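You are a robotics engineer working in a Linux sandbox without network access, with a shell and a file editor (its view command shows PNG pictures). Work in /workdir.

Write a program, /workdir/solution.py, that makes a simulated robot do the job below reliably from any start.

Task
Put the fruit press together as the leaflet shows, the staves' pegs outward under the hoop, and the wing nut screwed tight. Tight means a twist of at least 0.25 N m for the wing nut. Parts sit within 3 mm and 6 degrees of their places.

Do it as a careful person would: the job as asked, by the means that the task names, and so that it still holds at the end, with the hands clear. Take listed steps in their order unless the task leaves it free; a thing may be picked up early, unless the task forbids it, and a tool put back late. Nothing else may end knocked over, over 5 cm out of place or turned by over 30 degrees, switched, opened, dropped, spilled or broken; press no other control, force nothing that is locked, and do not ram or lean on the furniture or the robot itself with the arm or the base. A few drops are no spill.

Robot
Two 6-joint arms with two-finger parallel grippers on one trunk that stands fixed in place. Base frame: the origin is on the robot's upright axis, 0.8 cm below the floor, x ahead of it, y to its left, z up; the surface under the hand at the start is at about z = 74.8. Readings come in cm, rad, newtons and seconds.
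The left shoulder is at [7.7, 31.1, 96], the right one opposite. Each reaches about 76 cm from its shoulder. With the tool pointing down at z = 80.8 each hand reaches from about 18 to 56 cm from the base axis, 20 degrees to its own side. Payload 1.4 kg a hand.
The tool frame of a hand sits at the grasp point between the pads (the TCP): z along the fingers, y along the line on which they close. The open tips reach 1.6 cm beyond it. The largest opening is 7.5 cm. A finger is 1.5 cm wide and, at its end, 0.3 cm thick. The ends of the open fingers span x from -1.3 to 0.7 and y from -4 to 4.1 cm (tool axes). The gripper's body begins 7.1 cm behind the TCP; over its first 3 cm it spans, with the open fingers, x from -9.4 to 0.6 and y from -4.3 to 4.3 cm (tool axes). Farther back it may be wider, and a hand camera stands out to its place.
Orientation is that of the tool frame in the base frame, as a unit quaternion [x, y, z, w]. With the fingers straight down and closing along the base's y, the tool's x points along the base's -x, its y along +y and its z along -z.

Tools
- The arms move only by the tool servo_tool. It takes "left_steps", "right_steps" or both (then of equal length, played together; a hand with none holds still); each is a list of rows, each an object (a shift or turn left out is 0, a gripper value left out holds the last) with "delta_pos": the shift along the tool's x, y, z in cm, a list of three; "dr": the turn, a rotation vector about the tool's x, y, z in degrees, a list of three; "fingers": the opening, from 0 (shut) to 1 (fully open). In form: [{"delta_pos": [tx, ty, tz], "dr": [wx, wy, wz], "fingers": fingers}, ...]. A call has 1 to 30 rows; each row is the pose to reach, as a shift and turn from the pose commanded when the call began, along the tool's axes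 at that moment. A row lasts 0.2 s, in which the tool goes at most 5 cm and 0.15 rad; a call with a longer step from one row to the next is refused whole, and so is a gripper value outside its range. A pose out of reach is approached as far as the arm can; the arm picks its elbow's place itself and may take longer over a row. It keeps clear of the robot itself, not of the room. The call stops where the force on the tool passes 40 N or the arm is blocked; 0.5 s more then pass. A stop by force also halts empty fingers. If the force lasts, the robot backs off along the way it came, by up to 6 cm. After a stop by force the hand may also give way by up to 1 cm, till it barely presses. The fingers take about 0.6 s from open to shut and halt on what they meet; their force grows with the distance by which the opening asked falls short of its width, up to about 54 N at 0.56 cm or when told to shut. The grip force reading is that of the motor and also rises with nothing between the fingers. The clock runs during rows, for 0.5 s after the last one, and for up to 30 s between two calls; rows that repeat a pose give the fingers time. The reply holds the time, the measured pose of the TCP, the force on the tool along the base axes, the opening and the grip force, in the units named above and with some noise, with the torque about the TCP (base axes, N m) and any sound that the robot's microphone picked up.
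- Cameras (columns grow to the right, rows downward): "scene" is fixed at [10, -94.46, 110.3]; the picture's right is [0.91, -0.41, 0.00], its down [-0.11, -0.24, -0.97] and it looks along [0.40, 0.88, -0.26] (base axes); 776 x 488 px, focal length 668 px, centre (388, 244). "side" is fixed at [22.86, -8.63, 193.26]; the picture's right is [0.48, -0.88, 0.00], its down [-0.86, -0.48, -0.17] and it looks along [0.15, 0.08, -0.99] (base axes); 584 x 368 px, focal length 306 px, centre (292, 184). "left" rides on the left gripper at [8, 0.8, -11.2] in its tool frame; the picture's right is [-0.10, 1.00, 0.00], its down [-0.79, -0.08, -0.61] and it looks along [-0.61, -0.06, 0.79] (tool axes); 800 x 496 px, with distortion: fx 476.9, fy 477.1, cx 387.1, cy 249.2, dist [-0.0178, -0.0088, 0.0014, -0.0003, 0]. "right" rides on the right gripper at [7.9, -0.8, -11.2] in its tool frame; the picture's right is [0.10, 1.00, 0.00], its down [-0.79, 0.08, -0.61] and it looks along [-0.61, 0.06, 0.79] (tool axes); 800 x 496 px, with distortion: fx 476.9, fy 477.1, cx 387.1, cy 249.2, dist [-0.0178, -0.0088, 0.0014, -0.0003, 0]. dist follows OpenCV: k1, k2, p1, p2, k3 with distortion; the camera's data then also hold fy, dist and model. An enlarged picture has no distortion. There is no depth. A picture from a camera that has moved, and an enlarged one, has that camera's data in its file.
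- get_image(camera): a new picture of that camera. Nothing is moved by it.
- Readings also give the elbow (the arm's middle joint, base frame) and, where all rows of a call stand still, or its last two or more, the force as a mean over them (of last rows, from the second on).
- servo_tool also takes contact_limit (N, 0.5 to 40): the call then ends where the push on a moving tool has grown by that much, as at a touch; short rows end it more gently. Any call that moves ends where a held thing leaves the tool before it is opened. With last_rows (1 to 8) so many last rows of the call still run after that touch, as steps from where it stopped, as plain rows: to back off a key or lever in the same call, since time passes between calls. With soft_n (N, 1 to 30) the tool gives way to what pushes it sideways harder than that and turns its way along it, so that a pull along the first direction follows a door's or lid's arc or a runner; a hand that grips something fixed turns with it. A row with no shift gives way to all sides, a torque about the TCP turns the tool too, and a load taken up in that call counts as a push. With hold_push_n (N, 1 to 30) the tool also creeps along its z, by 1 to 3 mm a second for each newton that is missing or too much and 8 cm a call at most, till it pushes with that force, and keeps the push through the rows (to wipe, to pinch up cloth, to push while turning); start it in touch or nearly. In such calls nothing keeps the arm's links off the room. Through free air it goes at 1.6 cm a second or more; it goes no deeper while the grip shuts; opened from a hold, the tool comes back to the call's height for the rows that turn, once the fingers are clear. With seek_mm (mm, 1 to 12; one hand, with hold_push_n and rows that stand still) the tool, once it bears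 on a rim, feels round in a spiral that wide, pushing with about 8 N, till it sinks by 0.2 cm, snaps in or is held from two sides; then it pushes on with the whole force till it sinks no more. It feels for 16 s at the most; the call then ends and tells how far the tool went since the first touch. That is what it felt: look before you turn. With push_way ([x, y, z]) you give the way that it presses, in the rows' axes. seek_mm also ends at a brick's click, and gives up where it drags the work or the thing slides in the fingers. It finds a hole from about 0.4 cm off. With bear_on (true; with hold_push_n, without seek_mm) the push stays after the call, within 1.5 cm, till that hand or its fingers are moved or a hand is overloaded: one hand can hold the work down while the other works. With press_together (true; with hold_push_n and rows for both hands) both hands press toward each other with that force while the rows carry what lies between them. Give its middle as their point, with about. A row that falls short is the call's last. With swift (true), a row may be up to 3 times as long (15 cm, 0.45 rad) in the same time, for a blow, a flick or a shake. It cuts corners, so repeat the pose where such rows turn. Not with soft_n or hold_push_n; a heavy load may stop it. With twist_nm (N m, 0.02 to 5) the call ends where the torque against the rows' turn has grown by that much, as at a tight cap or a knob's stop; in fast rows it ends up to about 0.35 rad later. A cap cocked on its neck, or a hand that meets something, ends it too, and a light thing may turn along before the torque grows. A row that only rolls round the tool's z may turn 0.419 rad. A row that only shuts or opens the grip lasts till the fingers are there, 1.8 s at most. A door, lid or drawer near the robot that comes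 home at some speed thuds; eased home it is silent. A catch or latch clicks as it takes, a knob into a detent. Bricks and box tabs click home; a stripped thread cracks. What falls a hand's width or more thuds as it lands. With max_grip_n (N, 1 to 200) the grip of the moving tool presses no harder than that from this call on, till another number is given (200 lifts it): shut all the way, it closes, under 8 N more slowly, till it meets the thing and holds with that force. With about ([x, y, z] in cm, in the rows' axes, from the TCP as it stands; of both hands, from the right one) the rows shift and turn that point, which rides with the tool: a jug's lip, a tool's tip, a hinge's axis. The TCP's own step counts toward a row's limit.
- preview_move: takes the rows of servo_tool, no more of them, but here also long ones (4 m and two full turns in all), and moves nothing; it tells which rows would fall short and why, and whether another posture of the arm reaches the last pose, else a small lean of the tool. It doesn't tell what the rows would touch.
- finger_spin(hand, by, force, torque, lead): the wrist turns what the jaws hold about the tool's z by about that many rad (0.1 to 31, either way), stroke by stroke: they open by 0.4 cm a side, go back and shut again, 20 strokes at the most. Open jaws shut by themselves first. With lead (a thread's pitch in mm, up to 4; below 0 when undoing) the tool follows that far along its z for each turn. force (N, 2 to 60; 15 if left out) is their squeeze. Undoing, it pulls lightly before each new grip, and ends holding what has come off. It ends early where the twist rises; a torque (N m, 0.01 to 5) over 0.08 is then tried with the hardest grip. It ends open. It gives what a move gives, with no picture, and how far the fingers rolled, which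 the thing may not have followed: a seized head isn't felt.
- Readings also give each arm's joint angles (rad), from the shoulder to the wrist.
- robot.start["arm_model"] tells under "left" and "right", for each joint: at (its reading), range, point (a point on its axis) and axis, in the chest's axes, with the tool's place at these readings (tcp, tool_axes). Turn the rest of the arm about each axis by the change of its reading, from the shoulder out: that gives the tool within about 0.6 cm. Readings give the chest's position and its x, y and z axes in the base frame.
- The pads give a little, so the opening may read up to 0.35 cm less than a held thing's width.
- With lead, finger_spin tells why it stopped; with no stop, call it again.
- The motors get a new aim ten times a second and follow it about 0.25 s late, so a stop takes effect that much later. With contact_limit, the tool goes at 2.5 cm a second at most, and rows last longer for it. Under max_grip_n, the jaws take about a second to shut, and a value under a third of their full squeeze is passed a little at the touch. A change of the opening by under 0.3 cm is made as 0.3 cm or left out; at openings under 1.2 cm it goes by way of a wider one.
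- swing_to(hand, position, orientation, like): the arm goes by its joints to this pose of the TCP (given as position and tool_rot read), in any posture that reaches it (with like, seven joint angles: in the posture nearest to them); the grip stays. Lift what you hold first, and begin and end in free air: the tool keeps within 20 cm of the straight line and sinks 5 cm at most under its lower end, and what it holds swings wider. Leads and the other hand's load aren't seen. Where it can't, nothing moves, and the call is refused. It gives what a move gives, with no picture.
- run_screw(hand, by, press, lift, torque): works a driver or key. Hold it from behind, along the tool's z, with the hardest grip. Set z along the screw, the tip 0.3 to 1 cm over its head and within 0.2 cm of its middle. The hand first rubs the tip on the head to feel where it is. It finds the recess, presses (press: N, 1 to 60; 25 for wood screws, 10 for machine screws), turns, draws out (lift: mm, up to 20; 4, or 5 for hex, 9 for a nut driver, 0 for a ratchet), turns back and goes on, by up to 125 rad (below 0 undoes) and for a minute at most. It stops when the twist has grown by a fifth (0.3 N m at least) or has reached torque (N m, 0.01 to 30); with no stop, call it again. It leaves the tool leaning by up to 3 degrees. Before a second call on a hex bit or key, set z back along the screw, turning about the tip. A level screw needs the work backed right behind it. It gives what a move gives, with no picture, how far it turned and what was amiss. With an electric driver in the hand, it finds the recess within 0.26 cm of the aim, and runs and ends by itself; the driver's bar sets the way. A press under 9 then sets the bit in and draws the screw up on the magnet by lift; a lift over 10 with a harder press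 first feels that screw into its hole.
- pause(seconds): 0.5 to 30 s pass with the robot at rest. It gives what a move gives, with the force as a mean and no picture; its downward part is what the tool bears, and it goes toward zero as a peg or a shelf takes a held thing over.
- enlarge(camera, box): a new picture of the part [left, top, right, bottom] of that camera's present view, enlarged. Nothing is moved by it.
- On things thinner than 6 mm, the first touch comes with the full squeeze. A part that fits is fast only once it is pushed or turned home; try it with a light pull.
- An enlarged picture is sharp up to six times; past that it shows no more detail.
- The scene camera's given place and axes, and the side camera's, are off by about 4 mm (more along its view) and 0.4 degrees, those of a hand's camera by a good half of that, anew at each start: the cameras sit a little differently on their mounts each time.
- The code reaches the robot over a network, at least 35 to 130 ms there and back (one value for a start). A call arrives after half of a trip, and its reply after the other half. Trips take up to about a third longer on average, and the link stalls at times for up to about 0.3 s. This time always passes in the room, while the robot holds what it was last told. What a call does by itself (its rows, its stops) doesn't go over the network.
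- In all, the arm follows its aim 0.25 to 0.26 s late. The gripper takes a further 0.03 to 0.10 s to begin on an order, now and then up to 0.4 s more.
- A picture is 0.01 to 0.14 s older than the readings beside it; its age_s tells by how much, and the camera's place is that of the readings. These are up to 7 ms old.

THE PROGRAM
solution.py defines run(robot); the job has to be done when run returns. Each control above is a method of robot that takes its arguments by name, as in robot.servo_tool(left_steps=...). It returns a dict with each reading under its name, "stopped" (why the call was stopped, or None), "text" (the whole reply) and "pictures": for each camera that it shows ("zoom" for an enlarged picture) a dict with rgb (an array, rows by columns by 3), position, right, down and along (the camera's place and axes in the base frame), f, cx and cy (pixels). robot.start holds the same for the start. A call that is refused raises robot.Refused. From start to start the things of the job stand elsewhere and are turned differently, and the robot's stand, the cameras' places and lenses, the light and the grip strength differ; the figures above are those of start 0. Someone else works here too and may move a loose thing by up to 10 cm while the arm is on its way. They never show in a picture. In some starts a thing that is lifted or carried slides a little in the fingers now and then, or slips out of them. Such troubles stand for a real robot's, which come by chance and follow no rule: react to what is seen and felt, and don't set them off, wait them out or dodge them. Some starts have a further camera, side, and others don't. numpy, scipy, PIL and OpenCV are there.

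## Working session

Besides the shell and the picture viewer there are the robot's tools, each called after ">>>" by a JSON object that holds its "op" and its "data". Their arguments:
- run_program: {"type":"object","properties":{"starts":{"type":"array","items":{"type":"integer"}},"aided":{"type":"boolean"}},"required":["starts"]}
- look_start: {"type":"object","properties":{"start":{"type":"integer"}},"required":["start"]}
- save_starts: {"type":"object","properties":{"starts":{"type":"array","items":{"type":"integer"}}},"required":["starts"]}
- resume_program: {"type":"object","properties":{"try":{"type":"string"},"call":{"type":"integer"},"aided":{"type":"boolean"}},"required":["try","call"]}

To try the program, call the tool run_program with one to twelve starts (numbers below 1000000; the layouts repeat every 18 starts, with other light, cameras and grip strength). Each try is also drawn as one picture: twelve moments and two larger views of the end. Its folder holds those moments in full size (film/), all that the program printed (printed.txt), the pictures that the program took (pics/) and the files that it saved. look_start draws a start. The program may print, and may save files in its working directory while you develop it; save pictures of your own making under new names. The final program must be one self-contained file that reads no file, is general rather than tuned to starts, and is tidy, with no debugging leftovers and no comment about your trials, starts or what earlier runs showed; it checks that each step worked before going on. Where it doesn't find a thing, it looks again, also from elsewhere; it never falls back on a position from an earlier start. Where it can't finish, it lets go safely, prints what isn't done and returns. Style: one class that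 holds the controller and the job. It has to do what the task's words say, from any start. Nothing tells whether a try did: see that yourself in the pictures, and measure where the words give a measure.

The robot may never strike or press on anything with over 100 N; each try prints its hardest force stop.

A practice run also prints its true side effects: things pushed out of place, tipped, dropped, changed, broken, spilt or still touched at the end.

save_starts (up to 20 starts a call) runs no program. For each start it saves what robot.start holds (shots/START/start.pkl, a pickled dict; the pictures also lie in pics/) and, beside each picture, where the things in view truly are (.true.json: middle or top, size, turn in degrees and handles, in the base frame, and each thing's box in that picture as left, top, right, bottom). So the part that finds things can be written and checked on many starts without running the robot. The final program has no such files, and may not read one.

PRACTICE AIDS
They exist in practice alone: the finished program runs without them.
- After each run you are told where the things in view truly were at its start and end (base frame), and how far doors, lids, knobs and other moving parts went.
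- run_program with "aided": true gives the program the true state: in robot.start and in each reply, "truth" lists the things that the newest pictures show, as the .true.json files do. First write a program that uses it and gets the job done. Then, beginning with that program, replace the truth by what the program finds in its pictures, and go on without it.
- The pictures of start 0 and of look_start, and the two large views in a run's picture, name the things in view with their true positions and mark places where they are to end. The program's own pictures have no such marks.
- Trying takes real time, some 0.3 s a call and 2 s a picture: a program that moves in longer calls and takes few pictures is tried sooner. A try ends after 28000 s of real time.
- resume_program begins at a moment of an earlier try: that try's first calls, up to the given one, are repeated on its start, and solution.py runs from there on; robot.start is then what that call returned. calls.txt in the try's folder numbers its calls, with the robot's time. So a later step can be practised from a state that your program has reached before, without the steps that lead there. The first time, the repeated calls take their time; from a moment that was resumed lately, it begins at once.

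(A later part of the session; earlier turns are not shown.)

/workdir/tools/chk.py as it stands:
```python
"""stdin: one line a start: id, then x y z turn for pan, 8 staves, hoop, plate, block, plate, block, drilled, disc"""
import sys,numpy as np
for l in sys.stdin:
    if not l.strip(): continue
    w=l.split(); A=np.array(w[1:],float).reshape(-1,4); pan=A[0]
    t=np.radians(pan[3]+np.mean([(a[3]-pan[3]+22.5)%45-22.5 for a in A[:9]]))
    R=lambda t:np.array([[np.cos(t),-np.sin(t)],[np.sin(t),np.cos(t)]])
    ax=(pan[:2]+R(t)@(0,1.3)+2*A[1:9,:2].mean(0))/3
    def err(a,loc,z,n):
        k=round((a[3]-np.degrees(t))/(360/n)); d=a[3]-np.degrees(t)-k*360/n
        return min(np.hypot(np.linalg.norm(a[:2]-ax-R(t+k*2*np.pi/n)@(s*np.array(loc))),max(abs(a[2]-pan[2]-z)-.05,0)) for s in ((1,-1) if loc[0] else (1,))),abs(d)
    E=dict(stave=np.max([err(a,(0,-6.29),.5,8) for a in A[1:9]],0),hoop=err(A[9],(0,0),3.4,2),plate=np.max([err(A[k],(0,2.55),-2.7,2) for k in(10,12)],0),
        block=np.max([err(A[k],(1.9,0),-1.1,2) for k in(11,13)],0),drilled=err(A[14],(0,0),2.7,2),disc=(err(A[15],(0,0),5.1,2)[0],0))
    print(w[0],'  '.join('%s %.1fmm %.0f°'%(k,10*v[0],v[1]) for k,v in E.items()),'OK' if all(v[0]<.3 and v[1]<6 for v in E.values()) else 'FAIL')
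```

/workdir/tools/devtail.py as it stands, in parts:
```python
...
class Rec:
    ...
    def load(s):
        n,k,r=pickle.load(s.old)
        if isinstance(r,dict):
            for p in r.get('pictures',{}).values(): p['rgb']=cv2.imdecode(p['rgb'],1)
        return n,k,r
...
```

```bash
cd /workdir && python3 tools/chk.py <<'E'
351 37.1 -11.9 81.4 -95 44.6 -12.5 81.9 85 33.5 -16.0 81.9 -50 32.1 -11.4 81.9 -95 37.8 -18.2 81.9 -5 39.0 -5.7 81.9 176 34.4 -7.1 81.9 -141 43.2 -8.0 81.9 130 42.4 -16.8 81.9 40 38.3 -12.0 84.9 84 36.0 -11.7 78.7 85 38.7 -10.0 80.3 84 40.9 -12.2 78.7 -95 38.2 -13.9 80.3 85 38.4 -11.9 84.1 -95 38.3 -12.0 86.5 92
352 34.2 -2.6 81.5 -177 40.5 -3.5 82.0 95 38.5 0.8 82.0 138 34.7 -10.2 82.0 3 39.0 -8.1 82.0 48 28.0 -4.2 82.0 -87 29.6 0.4 82.0 -132 30.1 -8.6 82.0 -42 34.0 2.4 82.0 -177 34.2 -3.9 84.9 4 34.3 -1.4 78.8 3 36.3 -3.9 80.4 3 34.4 -6.3 78.8 -177 32.4 -3.9 80.4 3 34.3 -3.9 84.1 3 34.3 -3.9 86.5 -89
353 36.7 -6.9 81.2 -14 31.6 -8.9 81.7 -59 31.0 -4.1 81.7 -104 42.3 -2.3 81.7 121 43.2 -7.1 81.7 77 33.7 -0.3 81.7 -148 35.5 -11.7 81.7 -14 38.5 0.5 81.7 167 40.3 -11.0 81.7 31 37.1 -5.7 84.6 167 37.6 -3.2 78.5 -14 35.2 -5.2 80.1 166 36.3 -8.1 78.5 166 38.9 -6.0 80.1 -13 37.0 -5.6 83.9 -14 37.0 -5.5 86.3 -127
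354 39.0 -9.5 80.5 -1 34.6 -3.6 81.0 -136 34.5 -12.5 81.0 -47 43.3 -12.7 81.0 43 39.1 -1.9 81.0 179 43.6 -3.8 81.0 134 38.9 -14.4 81.0 -1 45.3 -8.3 81.0 89 32.8 -8.0 81.0 -91 38.9 -8.2 84.0 -2 39.0 -10.7 77.8 178 37.2 -8.0 79.4 179 39.1 -5.7 77.8 -1 40.9 -8.2 79.4 179 39.0 -8.2 83.2 -1 39.0 -8.2 85.6 124
355 38.6 9.1 81.4 -88 46.2 9.3 81.9 92 35.6 4.5 81.9 -43 39.7 15.5 81.9 -178 40.2 2.9 81.9 2 35.3 13.4 81.9 -133 44.5 4.8 81.9 47 33.7 8.9 81.9 -88 44.2 13.8 81.9 137 40.0 9.2 84.9 -88 37.4 9.0 78.7 92 39.9 11.0 80.3 92 42.5 9.1 78.7 -88 40.0 7.1 80.3 93 40.0 9.1 84.1 91 40.0 9.2 86.5 69
356 38.3 3.6 82.3 102 43.2 4.6 82.8 102 33.6 -2.0 82.8 -33 38.3 -2.8 82.8 12 42.3 -0.1 82.8 57 35.8 9.4 82.8 -168 30.9 2.1 82.8 -78 31.8 6.7 82.8 -124 40.5 8.6 82.8 147 37.0 3.3 85.7 102 34.6 2.8 79.6 102 37.4 1.4 81.2 102 39.5 3.8 79.6 -78 36.7 5.3 81.2 102 37.0 3.3 85.0 102 37.0 3.4 87.4 -26
357 38.4 -2.1 81.7 -139 38.8 -9.4 82.2 -4 32.9 -2.6 82.2 -94 34.4 -7.2 82.2 -49 39.7 3.2 82.2 175 43.3 -7.8 82.2 41 35.1 1.7 82.2 -139 43.9 1.0 82.3 131 45.4 -3.5 82.2 86 39.1 -3.2 85.2 41 41.0 -5.0 79.0 -139 37.9 -4.3 80.6 -139 41.0 -5.0 79.0 -139 40.7 -1.7 80.6 41 39.3 -3.0 84.4 -139 39.3 -3.0 86.8 41
358 38.7 -8.2 80.9 -103 33.8 -7.1 81.4 -103 43.2 -13.8 81.4 31 41.3 -2.3 81.4 167 45.3 -5.2 81.4 122 38.5 -14.6 81.4 -12 36.5 -3.0 81.4 -148 34.6 -11.8 81.4 -58 46.1 -9.9 81.4 77 39.9 -8.4 84.4 -103 42.4 -9.0 78.2 -103 40.4 -6.5 79.8 76 37.5 -7.9 78.2 77 39.5 -10.3 79.8 -103 39.9 -8.4 83.6 77 39.9 -8.6 86.0 -37
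359 39.1 16.2 82.1 -66 34.5 14.2 82.6 -66 37.7 22.6 82.6 -156 42.6 22.6 82.6 159 38.0 10.9 82.6 -21 46.0 19.3 82.6 114 34.4 19.0 82.6 -111 42.8 11.0 82.6 25 46.1 14.5 82.6 69 40.2 16.8 85.6 -66 42.6 17.8 79.4 -66 41.2 14.9 81.0 -66 38.1 15.6 79.4 114 39.4 18.5 81.0 -66 40.2 16.6 84.8 -66 40.4 16.7 87.2 -58
360 39.3 -10.8 81.8 -20 45.6 -11.7 82.3 71 34.0 -12.3 82.3 -65 33.7 -7.5 82.3 -110 42.3 -15.3 82.3 26 41.8 -3.7 82.3 161 37.0 -3.9 82.3 -155 45.4 -6.9 82.3 115 37.6 -15.5 82.3 -20 39.7 -9.6 85.2 -19 38.9 -11.9 79.1 160 37.9 -8.9 80.7 160 40.6 -7.3 79.1 -19 41.6 -10.2 80.7 160 39.7 -9.7 84.5 -20 39.8 -9.6 86.9 108
361 42.0 -13.5 81.9 -128 43.8 -20.5 82.4 7 46.9 -9.4 82.4 142 36.7 -15.1 82.4 -83 48.0 -18.1 82.4 52 39.1 -19.3 82.4 -38 42.3 -8.0 82.4 -173 38.1 -10.4 82.4 -128 49.2 -13.5 82.4 97 43.0 -14.3 85.4 52 45.0 -15.7 79.2 -128 41.7 -15.8 80.8 52 41.1 -12.7 79.2 52 44.2 -12.7 80.8 -128 43.1 -14.2 84.6 52 43.1 -14.3 87.0 -91
362 38.7 -9.2 81.9 -90 40.0 -2.9 82.4 180 35.5 -4.7 82.4 -135 40.0 -15.3 82.4 0 46.3 -9.3 82.4 90 44.4 -13.7 82.4 44 35.5 -13.6 82.4 -46 44.5 -4.8 82.4 134 33.8 -9.2 82.4 -90 40.0 -9.1 85.3 -90 37.6 -9.2 79.2 89 40.1 -7.3 80.8 89 42.7 -9.2 79.2 -91 40.1 -11.1 80.8 -91 39.9 -9.2 84.6 90 39.9 -9.3 87.0 -157
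E
cmp solution.py runs/088_start362/solution.py && echo same-as-run
for s in $(seq 351 362); do echo -n "$s swings: "; grep swing_to runs/088_start$s/calls.txt | awk '{printf "%s(%ds) ",$1,$2}'; echo; done
python3 - <<'E'
import glob,json,cv2,numpy as np,os
def scene(d):
    fs=sorted(glob.glob(d+'/pics/*_zoom.png'),key=lambda f:int(os.path.basename(f).split('_')[0]))
    return [f for f in fs if json.load(open(f[:-3]+'json'))['position'][1]<-70]
def tile(f,t,w):
    im=cv2.resize(cv2.imread(f),(w,w*62//100),interpolation=cv2.INTER_AREA); cv2.putText(im,t,(3,18),0,.6,(255,255,255),2); return im
ims=[tile(scene('runs/088_start%d'%s)[-1],str(s),480) for s in range(351,363)]
cv2.imwrite('tmp/m.jpg',np.vstack([np.hstack(ims[i:i+4]) for i in range(0,12,4)]))
fs=scene('runs/088_start357'); fs=[fs[int(i)] for i in np.linspace(6,len(fs)-6,15)]
ims=[tile(f,os.path.basename(f),384) for f in fs]
cv2.imwrite('tmp/m2.jpg',np.vstack([np.hstack(ims[i:i+5]) for i in range(0,15,5)]))
E
```

```text
351 stave 0.9mm 1°  hoop 1.0mm 1°  plate 1.7mm 0°  block 1.8mm 1°  drilled 0.8mm 0°  disc 0.8mm 0° OK
352 stave 0.9mm 2°  hoop 0.9mm 1°  plate 1.6mm 0°  block 1.7mm 0°  drilled 0.5mm 0°  disc 0.5mm 0° OK
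353 stave 1.1mm 1°  hoop 1.2mm 1°  plate 1.1mm 0°  block 0.8mm 1°  drilled 0.2mm 0°  disc 1.2mm 0° OK
354 stave 0.8mm 1°  hoop 1.3mm 1°  plate 0.9mm 1°  block 1.5mm 0°  drilled 0.4mm 0°  disc 0.4mm 0° OK
355 stave 0.8mm 0°  hoop 1.1mm 0°  plate 1.3mm 0°  block 1.4mm 1°  drilled 0.9mm 1°  disc 1.0mm 0° OK
356 stave 0.9mm 1°  hoop 0.5mm 0°  plate 0.6mm 0°  block 1.3mm 0°  drilled 0.5mm 0°  disc 0.9mm 0° OK
357 stave 0.9mm 1°  hoop 1.7mm 0°  plate 1.2mm 0°  block 1.4mm 0°  drilled 1.2mm 0°  disc 1.2mm 0° OK
358 stave 1.7mm 1°  hoop 0.9mm 0°  plate 0.5mm 0°  block 1.3mm 1°  drilled 0.8mm 0°  disc 1.3mm 0° OK
359 stave 1.1mm 1°  hoop 1.0mm 0°  plate 1.9mm 0°  block 1.9mm 0°  drilled 1.7mm 0°  disc 1.4mm 0° OK
360 stave 0.9mm 1°  hoop 0.1mm 1°  plate 1.2mm 1°  block 1.2mm 0°  drilled 1.1mm 0°  disc 1.0mm 0° OK
361 stave 0.8mm 0°  hoop 0.5mm 0°  plate 1.6mm 0°  block 1.5mm 0°  drilled 1.2mm 0°  disc 0.8mm 0° OK
362 stave 1.9mm 1°  hoop 0.9mm 0°  plate 1.5mm 1°  block 1.1mm 1°  drilled 1.0mm 0°  disc 1.5mm 0° OK
same-as-run
351 swings: 916(1456s) 
352 swings: 635(963s) 878(1373s) 
353 swings: 897(1403s) 
354 swings: 889(1312s) 
355 swings: 202(370s) 
356 swings: 143(260s) 191(351s) 219(402s) 887(1380s) 
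357 swings: 905(1435s) 
358 swings: 898(1392s) 
359 swings: 962(1601s) 
360 swings: 988(1578s) 
361 swings: 121(216s) 123(218s) 993(1595s) 
362 swings: 461(682s) 923(1413s) 
```

View /workdir/tmp/m.jpg

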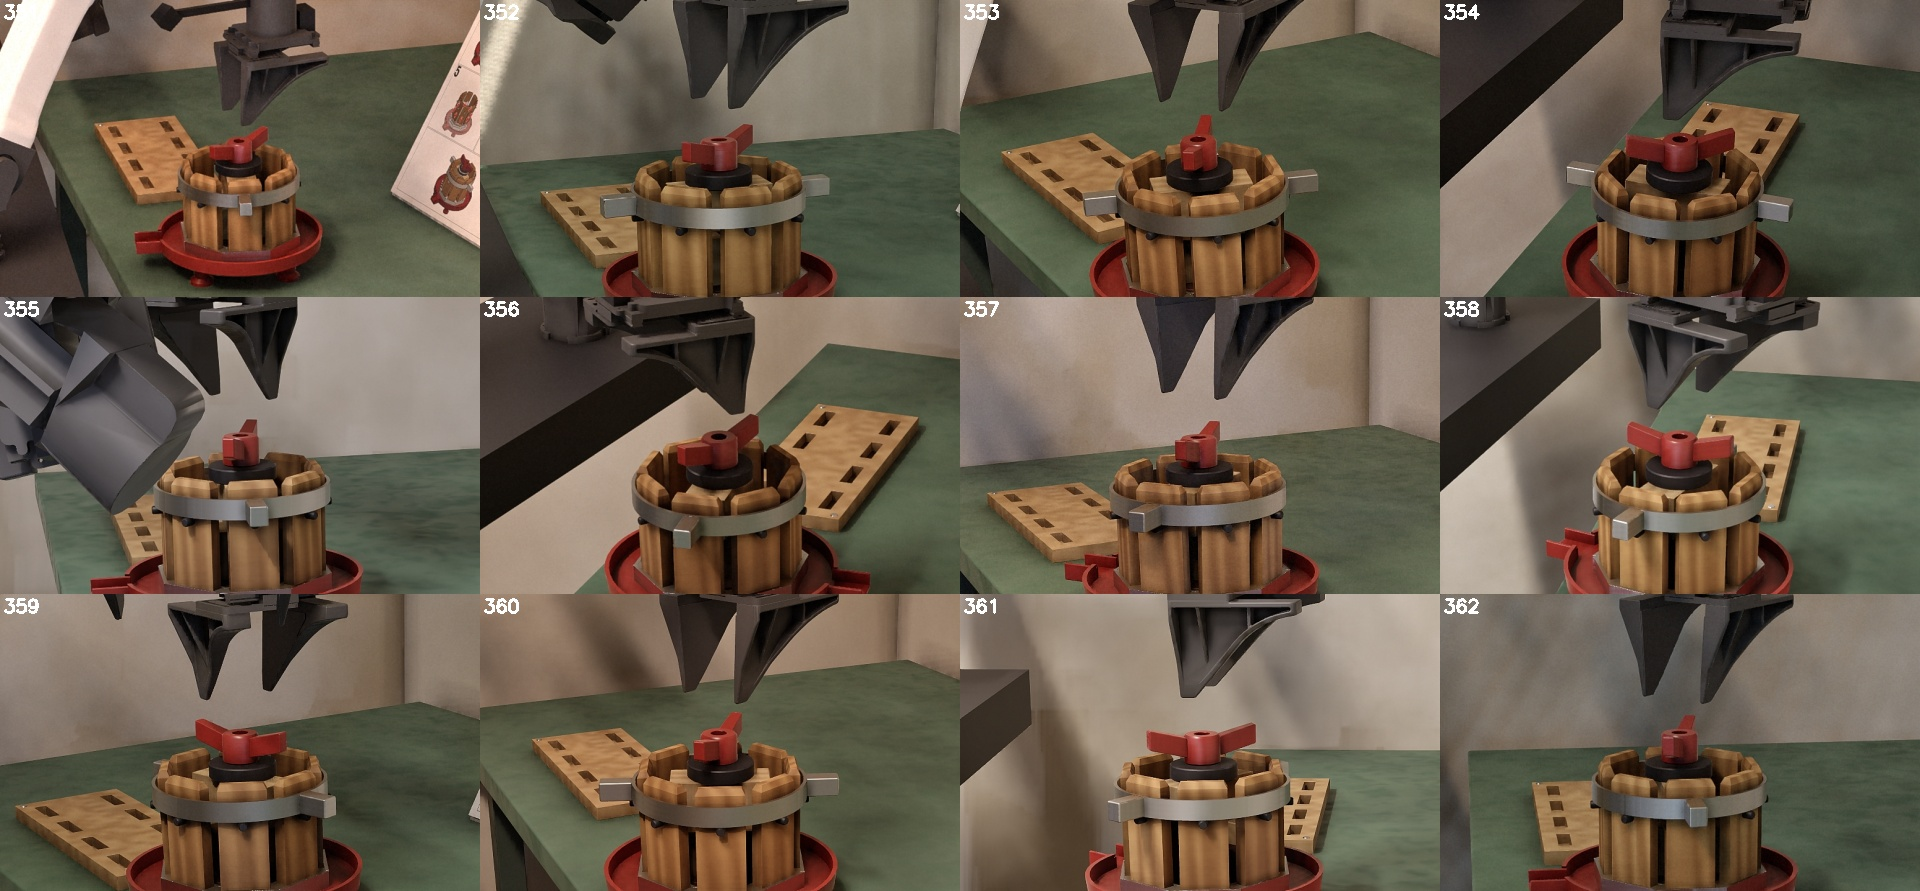

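View /workdir/tmp/m2.jpg

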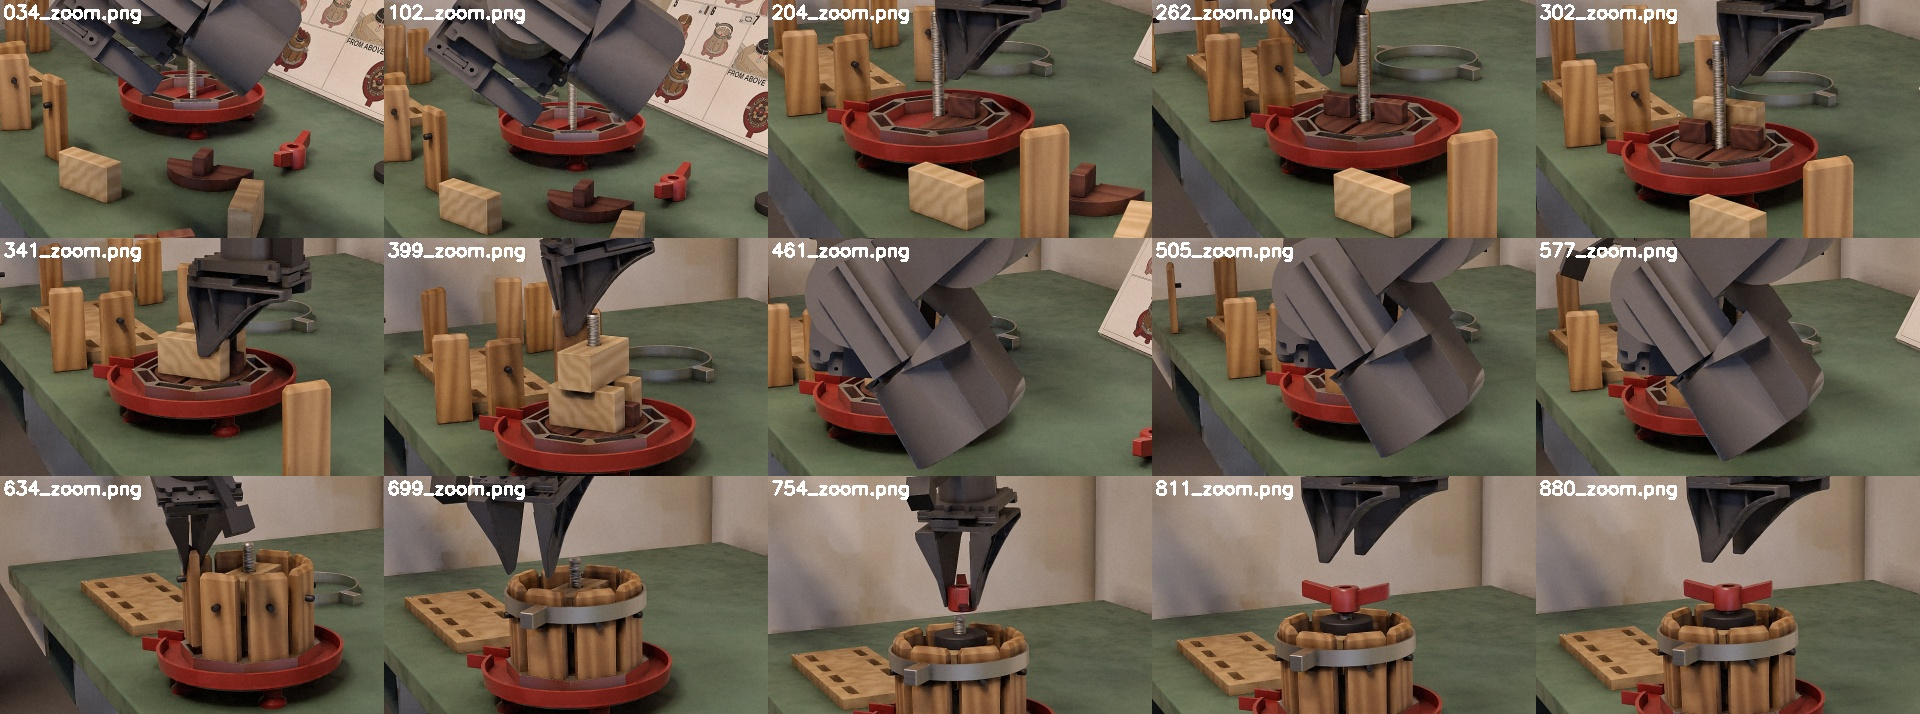

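```bash
cd /workdir && python3 - <<'E'
import glob,json,cv2,numpy as np,os
rows=[]
for s,c in ((352,635),(355,202),(356,143),(356,191),(356,219),(361,121),(362,461)):
    d='runs/088_start%d'%s
    fs=sorted(glob.glob(d+'/pics/*.png'),key=lambda f:int(os.path.basename(f).split('_')[0]))
    calls=[int(l.split()[0]) for l in open(d+'/calls.txt') if l.split()[-1] in('get_image','enlarge')]
    print(s,len(fs),len(calls)); fs=fs[len(fs)-len(calls):]
    h=[(n,f) for n,f in zip(calls,fs) if 'zoom' not in f]
    k=next(i for i,(n,f) in enumerate(h) if n>c); ims=[]
    for n,f in h[k-2:k+4]:
        im=cv2.resize(cv2.imread(f),(320,198),interpolation=cv2.INTER_AREA); cv2.putText(im,'%d c%d %s'%(s,n,'before' if n<c else 'after'),(3,16),0,.55,(255,255,255),2); ims.append(im)
    rows.append(np.hstack(ims))
cv2.imwrite('tmp/m.jpg',np.vstack(rows))
E
grep -n "#" solution.py | cut -c1-130; grep -c "^class " solution.py; sed -n 1,22p solution.py
```

```text
352 317 313
355 324 320
356 329 325
356 329 325
356 329 325
361 365 361
362 334 330
20:# ---------------------------------------------------------------- poses
117:# ---------------------------------------------------------------- shapes
211:# ---------------------------------------------------------------- the things on the table
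379:# ---------------------------------------------------------------- pictures
381:# Per material: brightness, redness and blueness against the table's (logarithms), and their spread.
617:# ---------------------------------------------------------------- searching
748:# ---------------------------------------------------------------- arms
752:# Cuts through a finger: the tool's z, the x of the finger's back edge, and its thickness.
947:# ---------------------------------------------------------------- the job
1103:    # ------------------------------------------------------------ what is known
1241:    # ------------------------------------------------------------ seeing
1322:    # ------------------------------------------------------------ moving
1370:            if "twist_nm" in options:  # A plain roll first shows the stop which turn is meant.
1534:    # ------------------------------------------------------------ finding
1797:    # ------------------------------------------------------------ planning a carry
1904:    # ------------------------------------------------------------ handling
2265:    # ------------------------------------------------------------ the steps
2405:    # ------------------------------------------------------------ the pan
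2505:    # ------------------------------------------------------------ the wing nut
2580:    # ------------------------------------------------------------ the whole job
2
"""Assembles the fruit press as its leaflet shows.

Lengths are in cm and angles in rad. Poses are 4 x 4 matrices in the base frame, lifted so that
the table top is at z = 0. The parts are known by their shapes, whose edges are fitted to the
pictures; one Kalman filter keeps track of the parts, the cameras and the errors of the arms.
"""
import itertools
from types import SimpleNamespace

import cv2
import numpy as np
from scipy import ndimage
from scipy.spatial import ConvexHull
from scipy.spatial.transform import Rotation

X, Y, UP = np.eye(3)
DEG = np.pi / 180


# ---------------------------------------------------------------- poses

def length(vectors):
```

View /workdir/tmp/m.jpg

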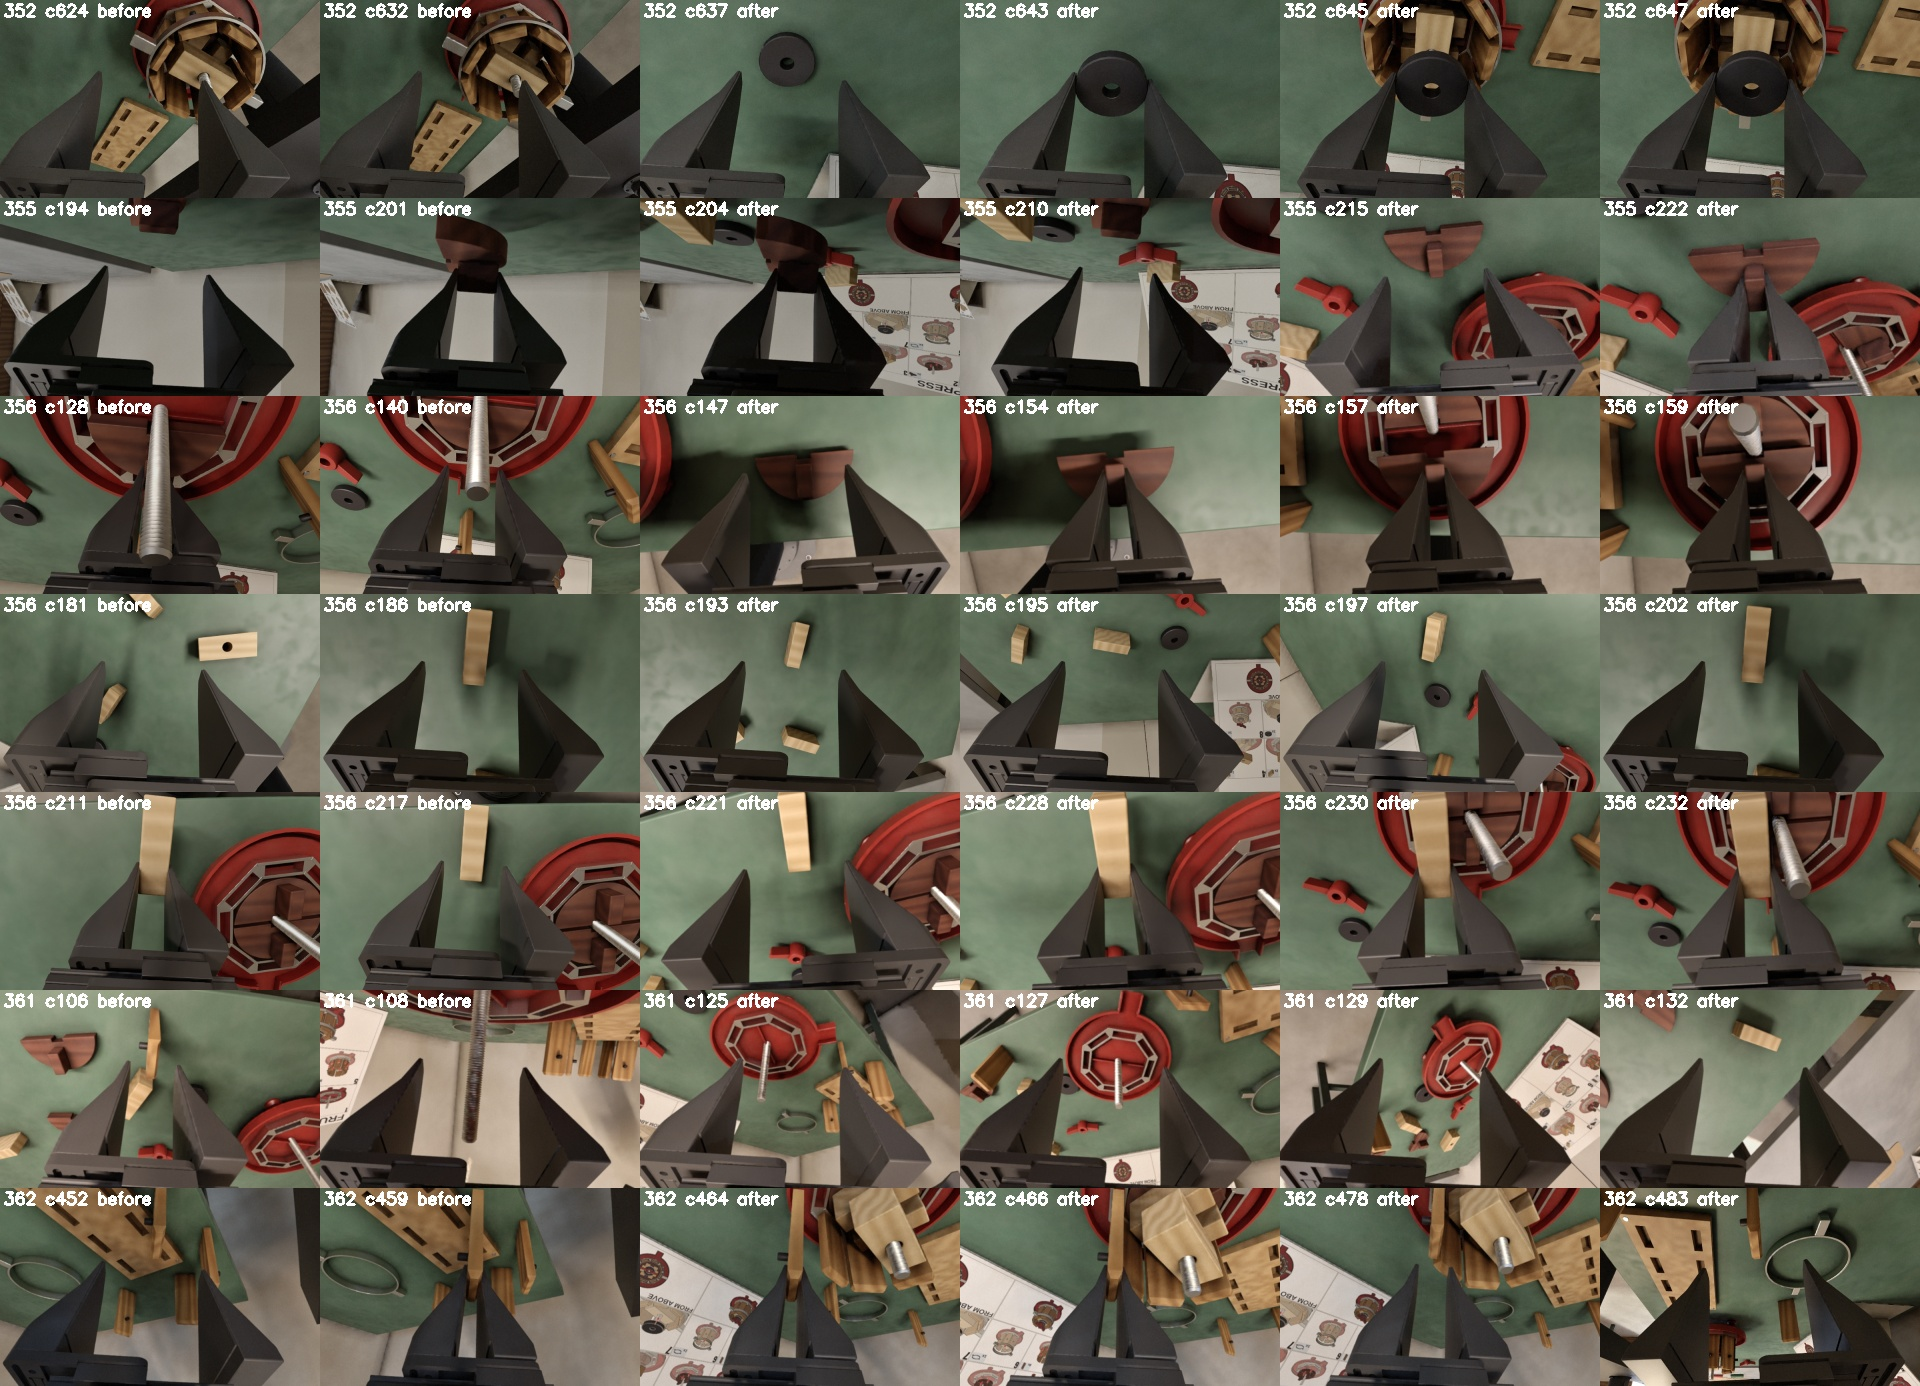

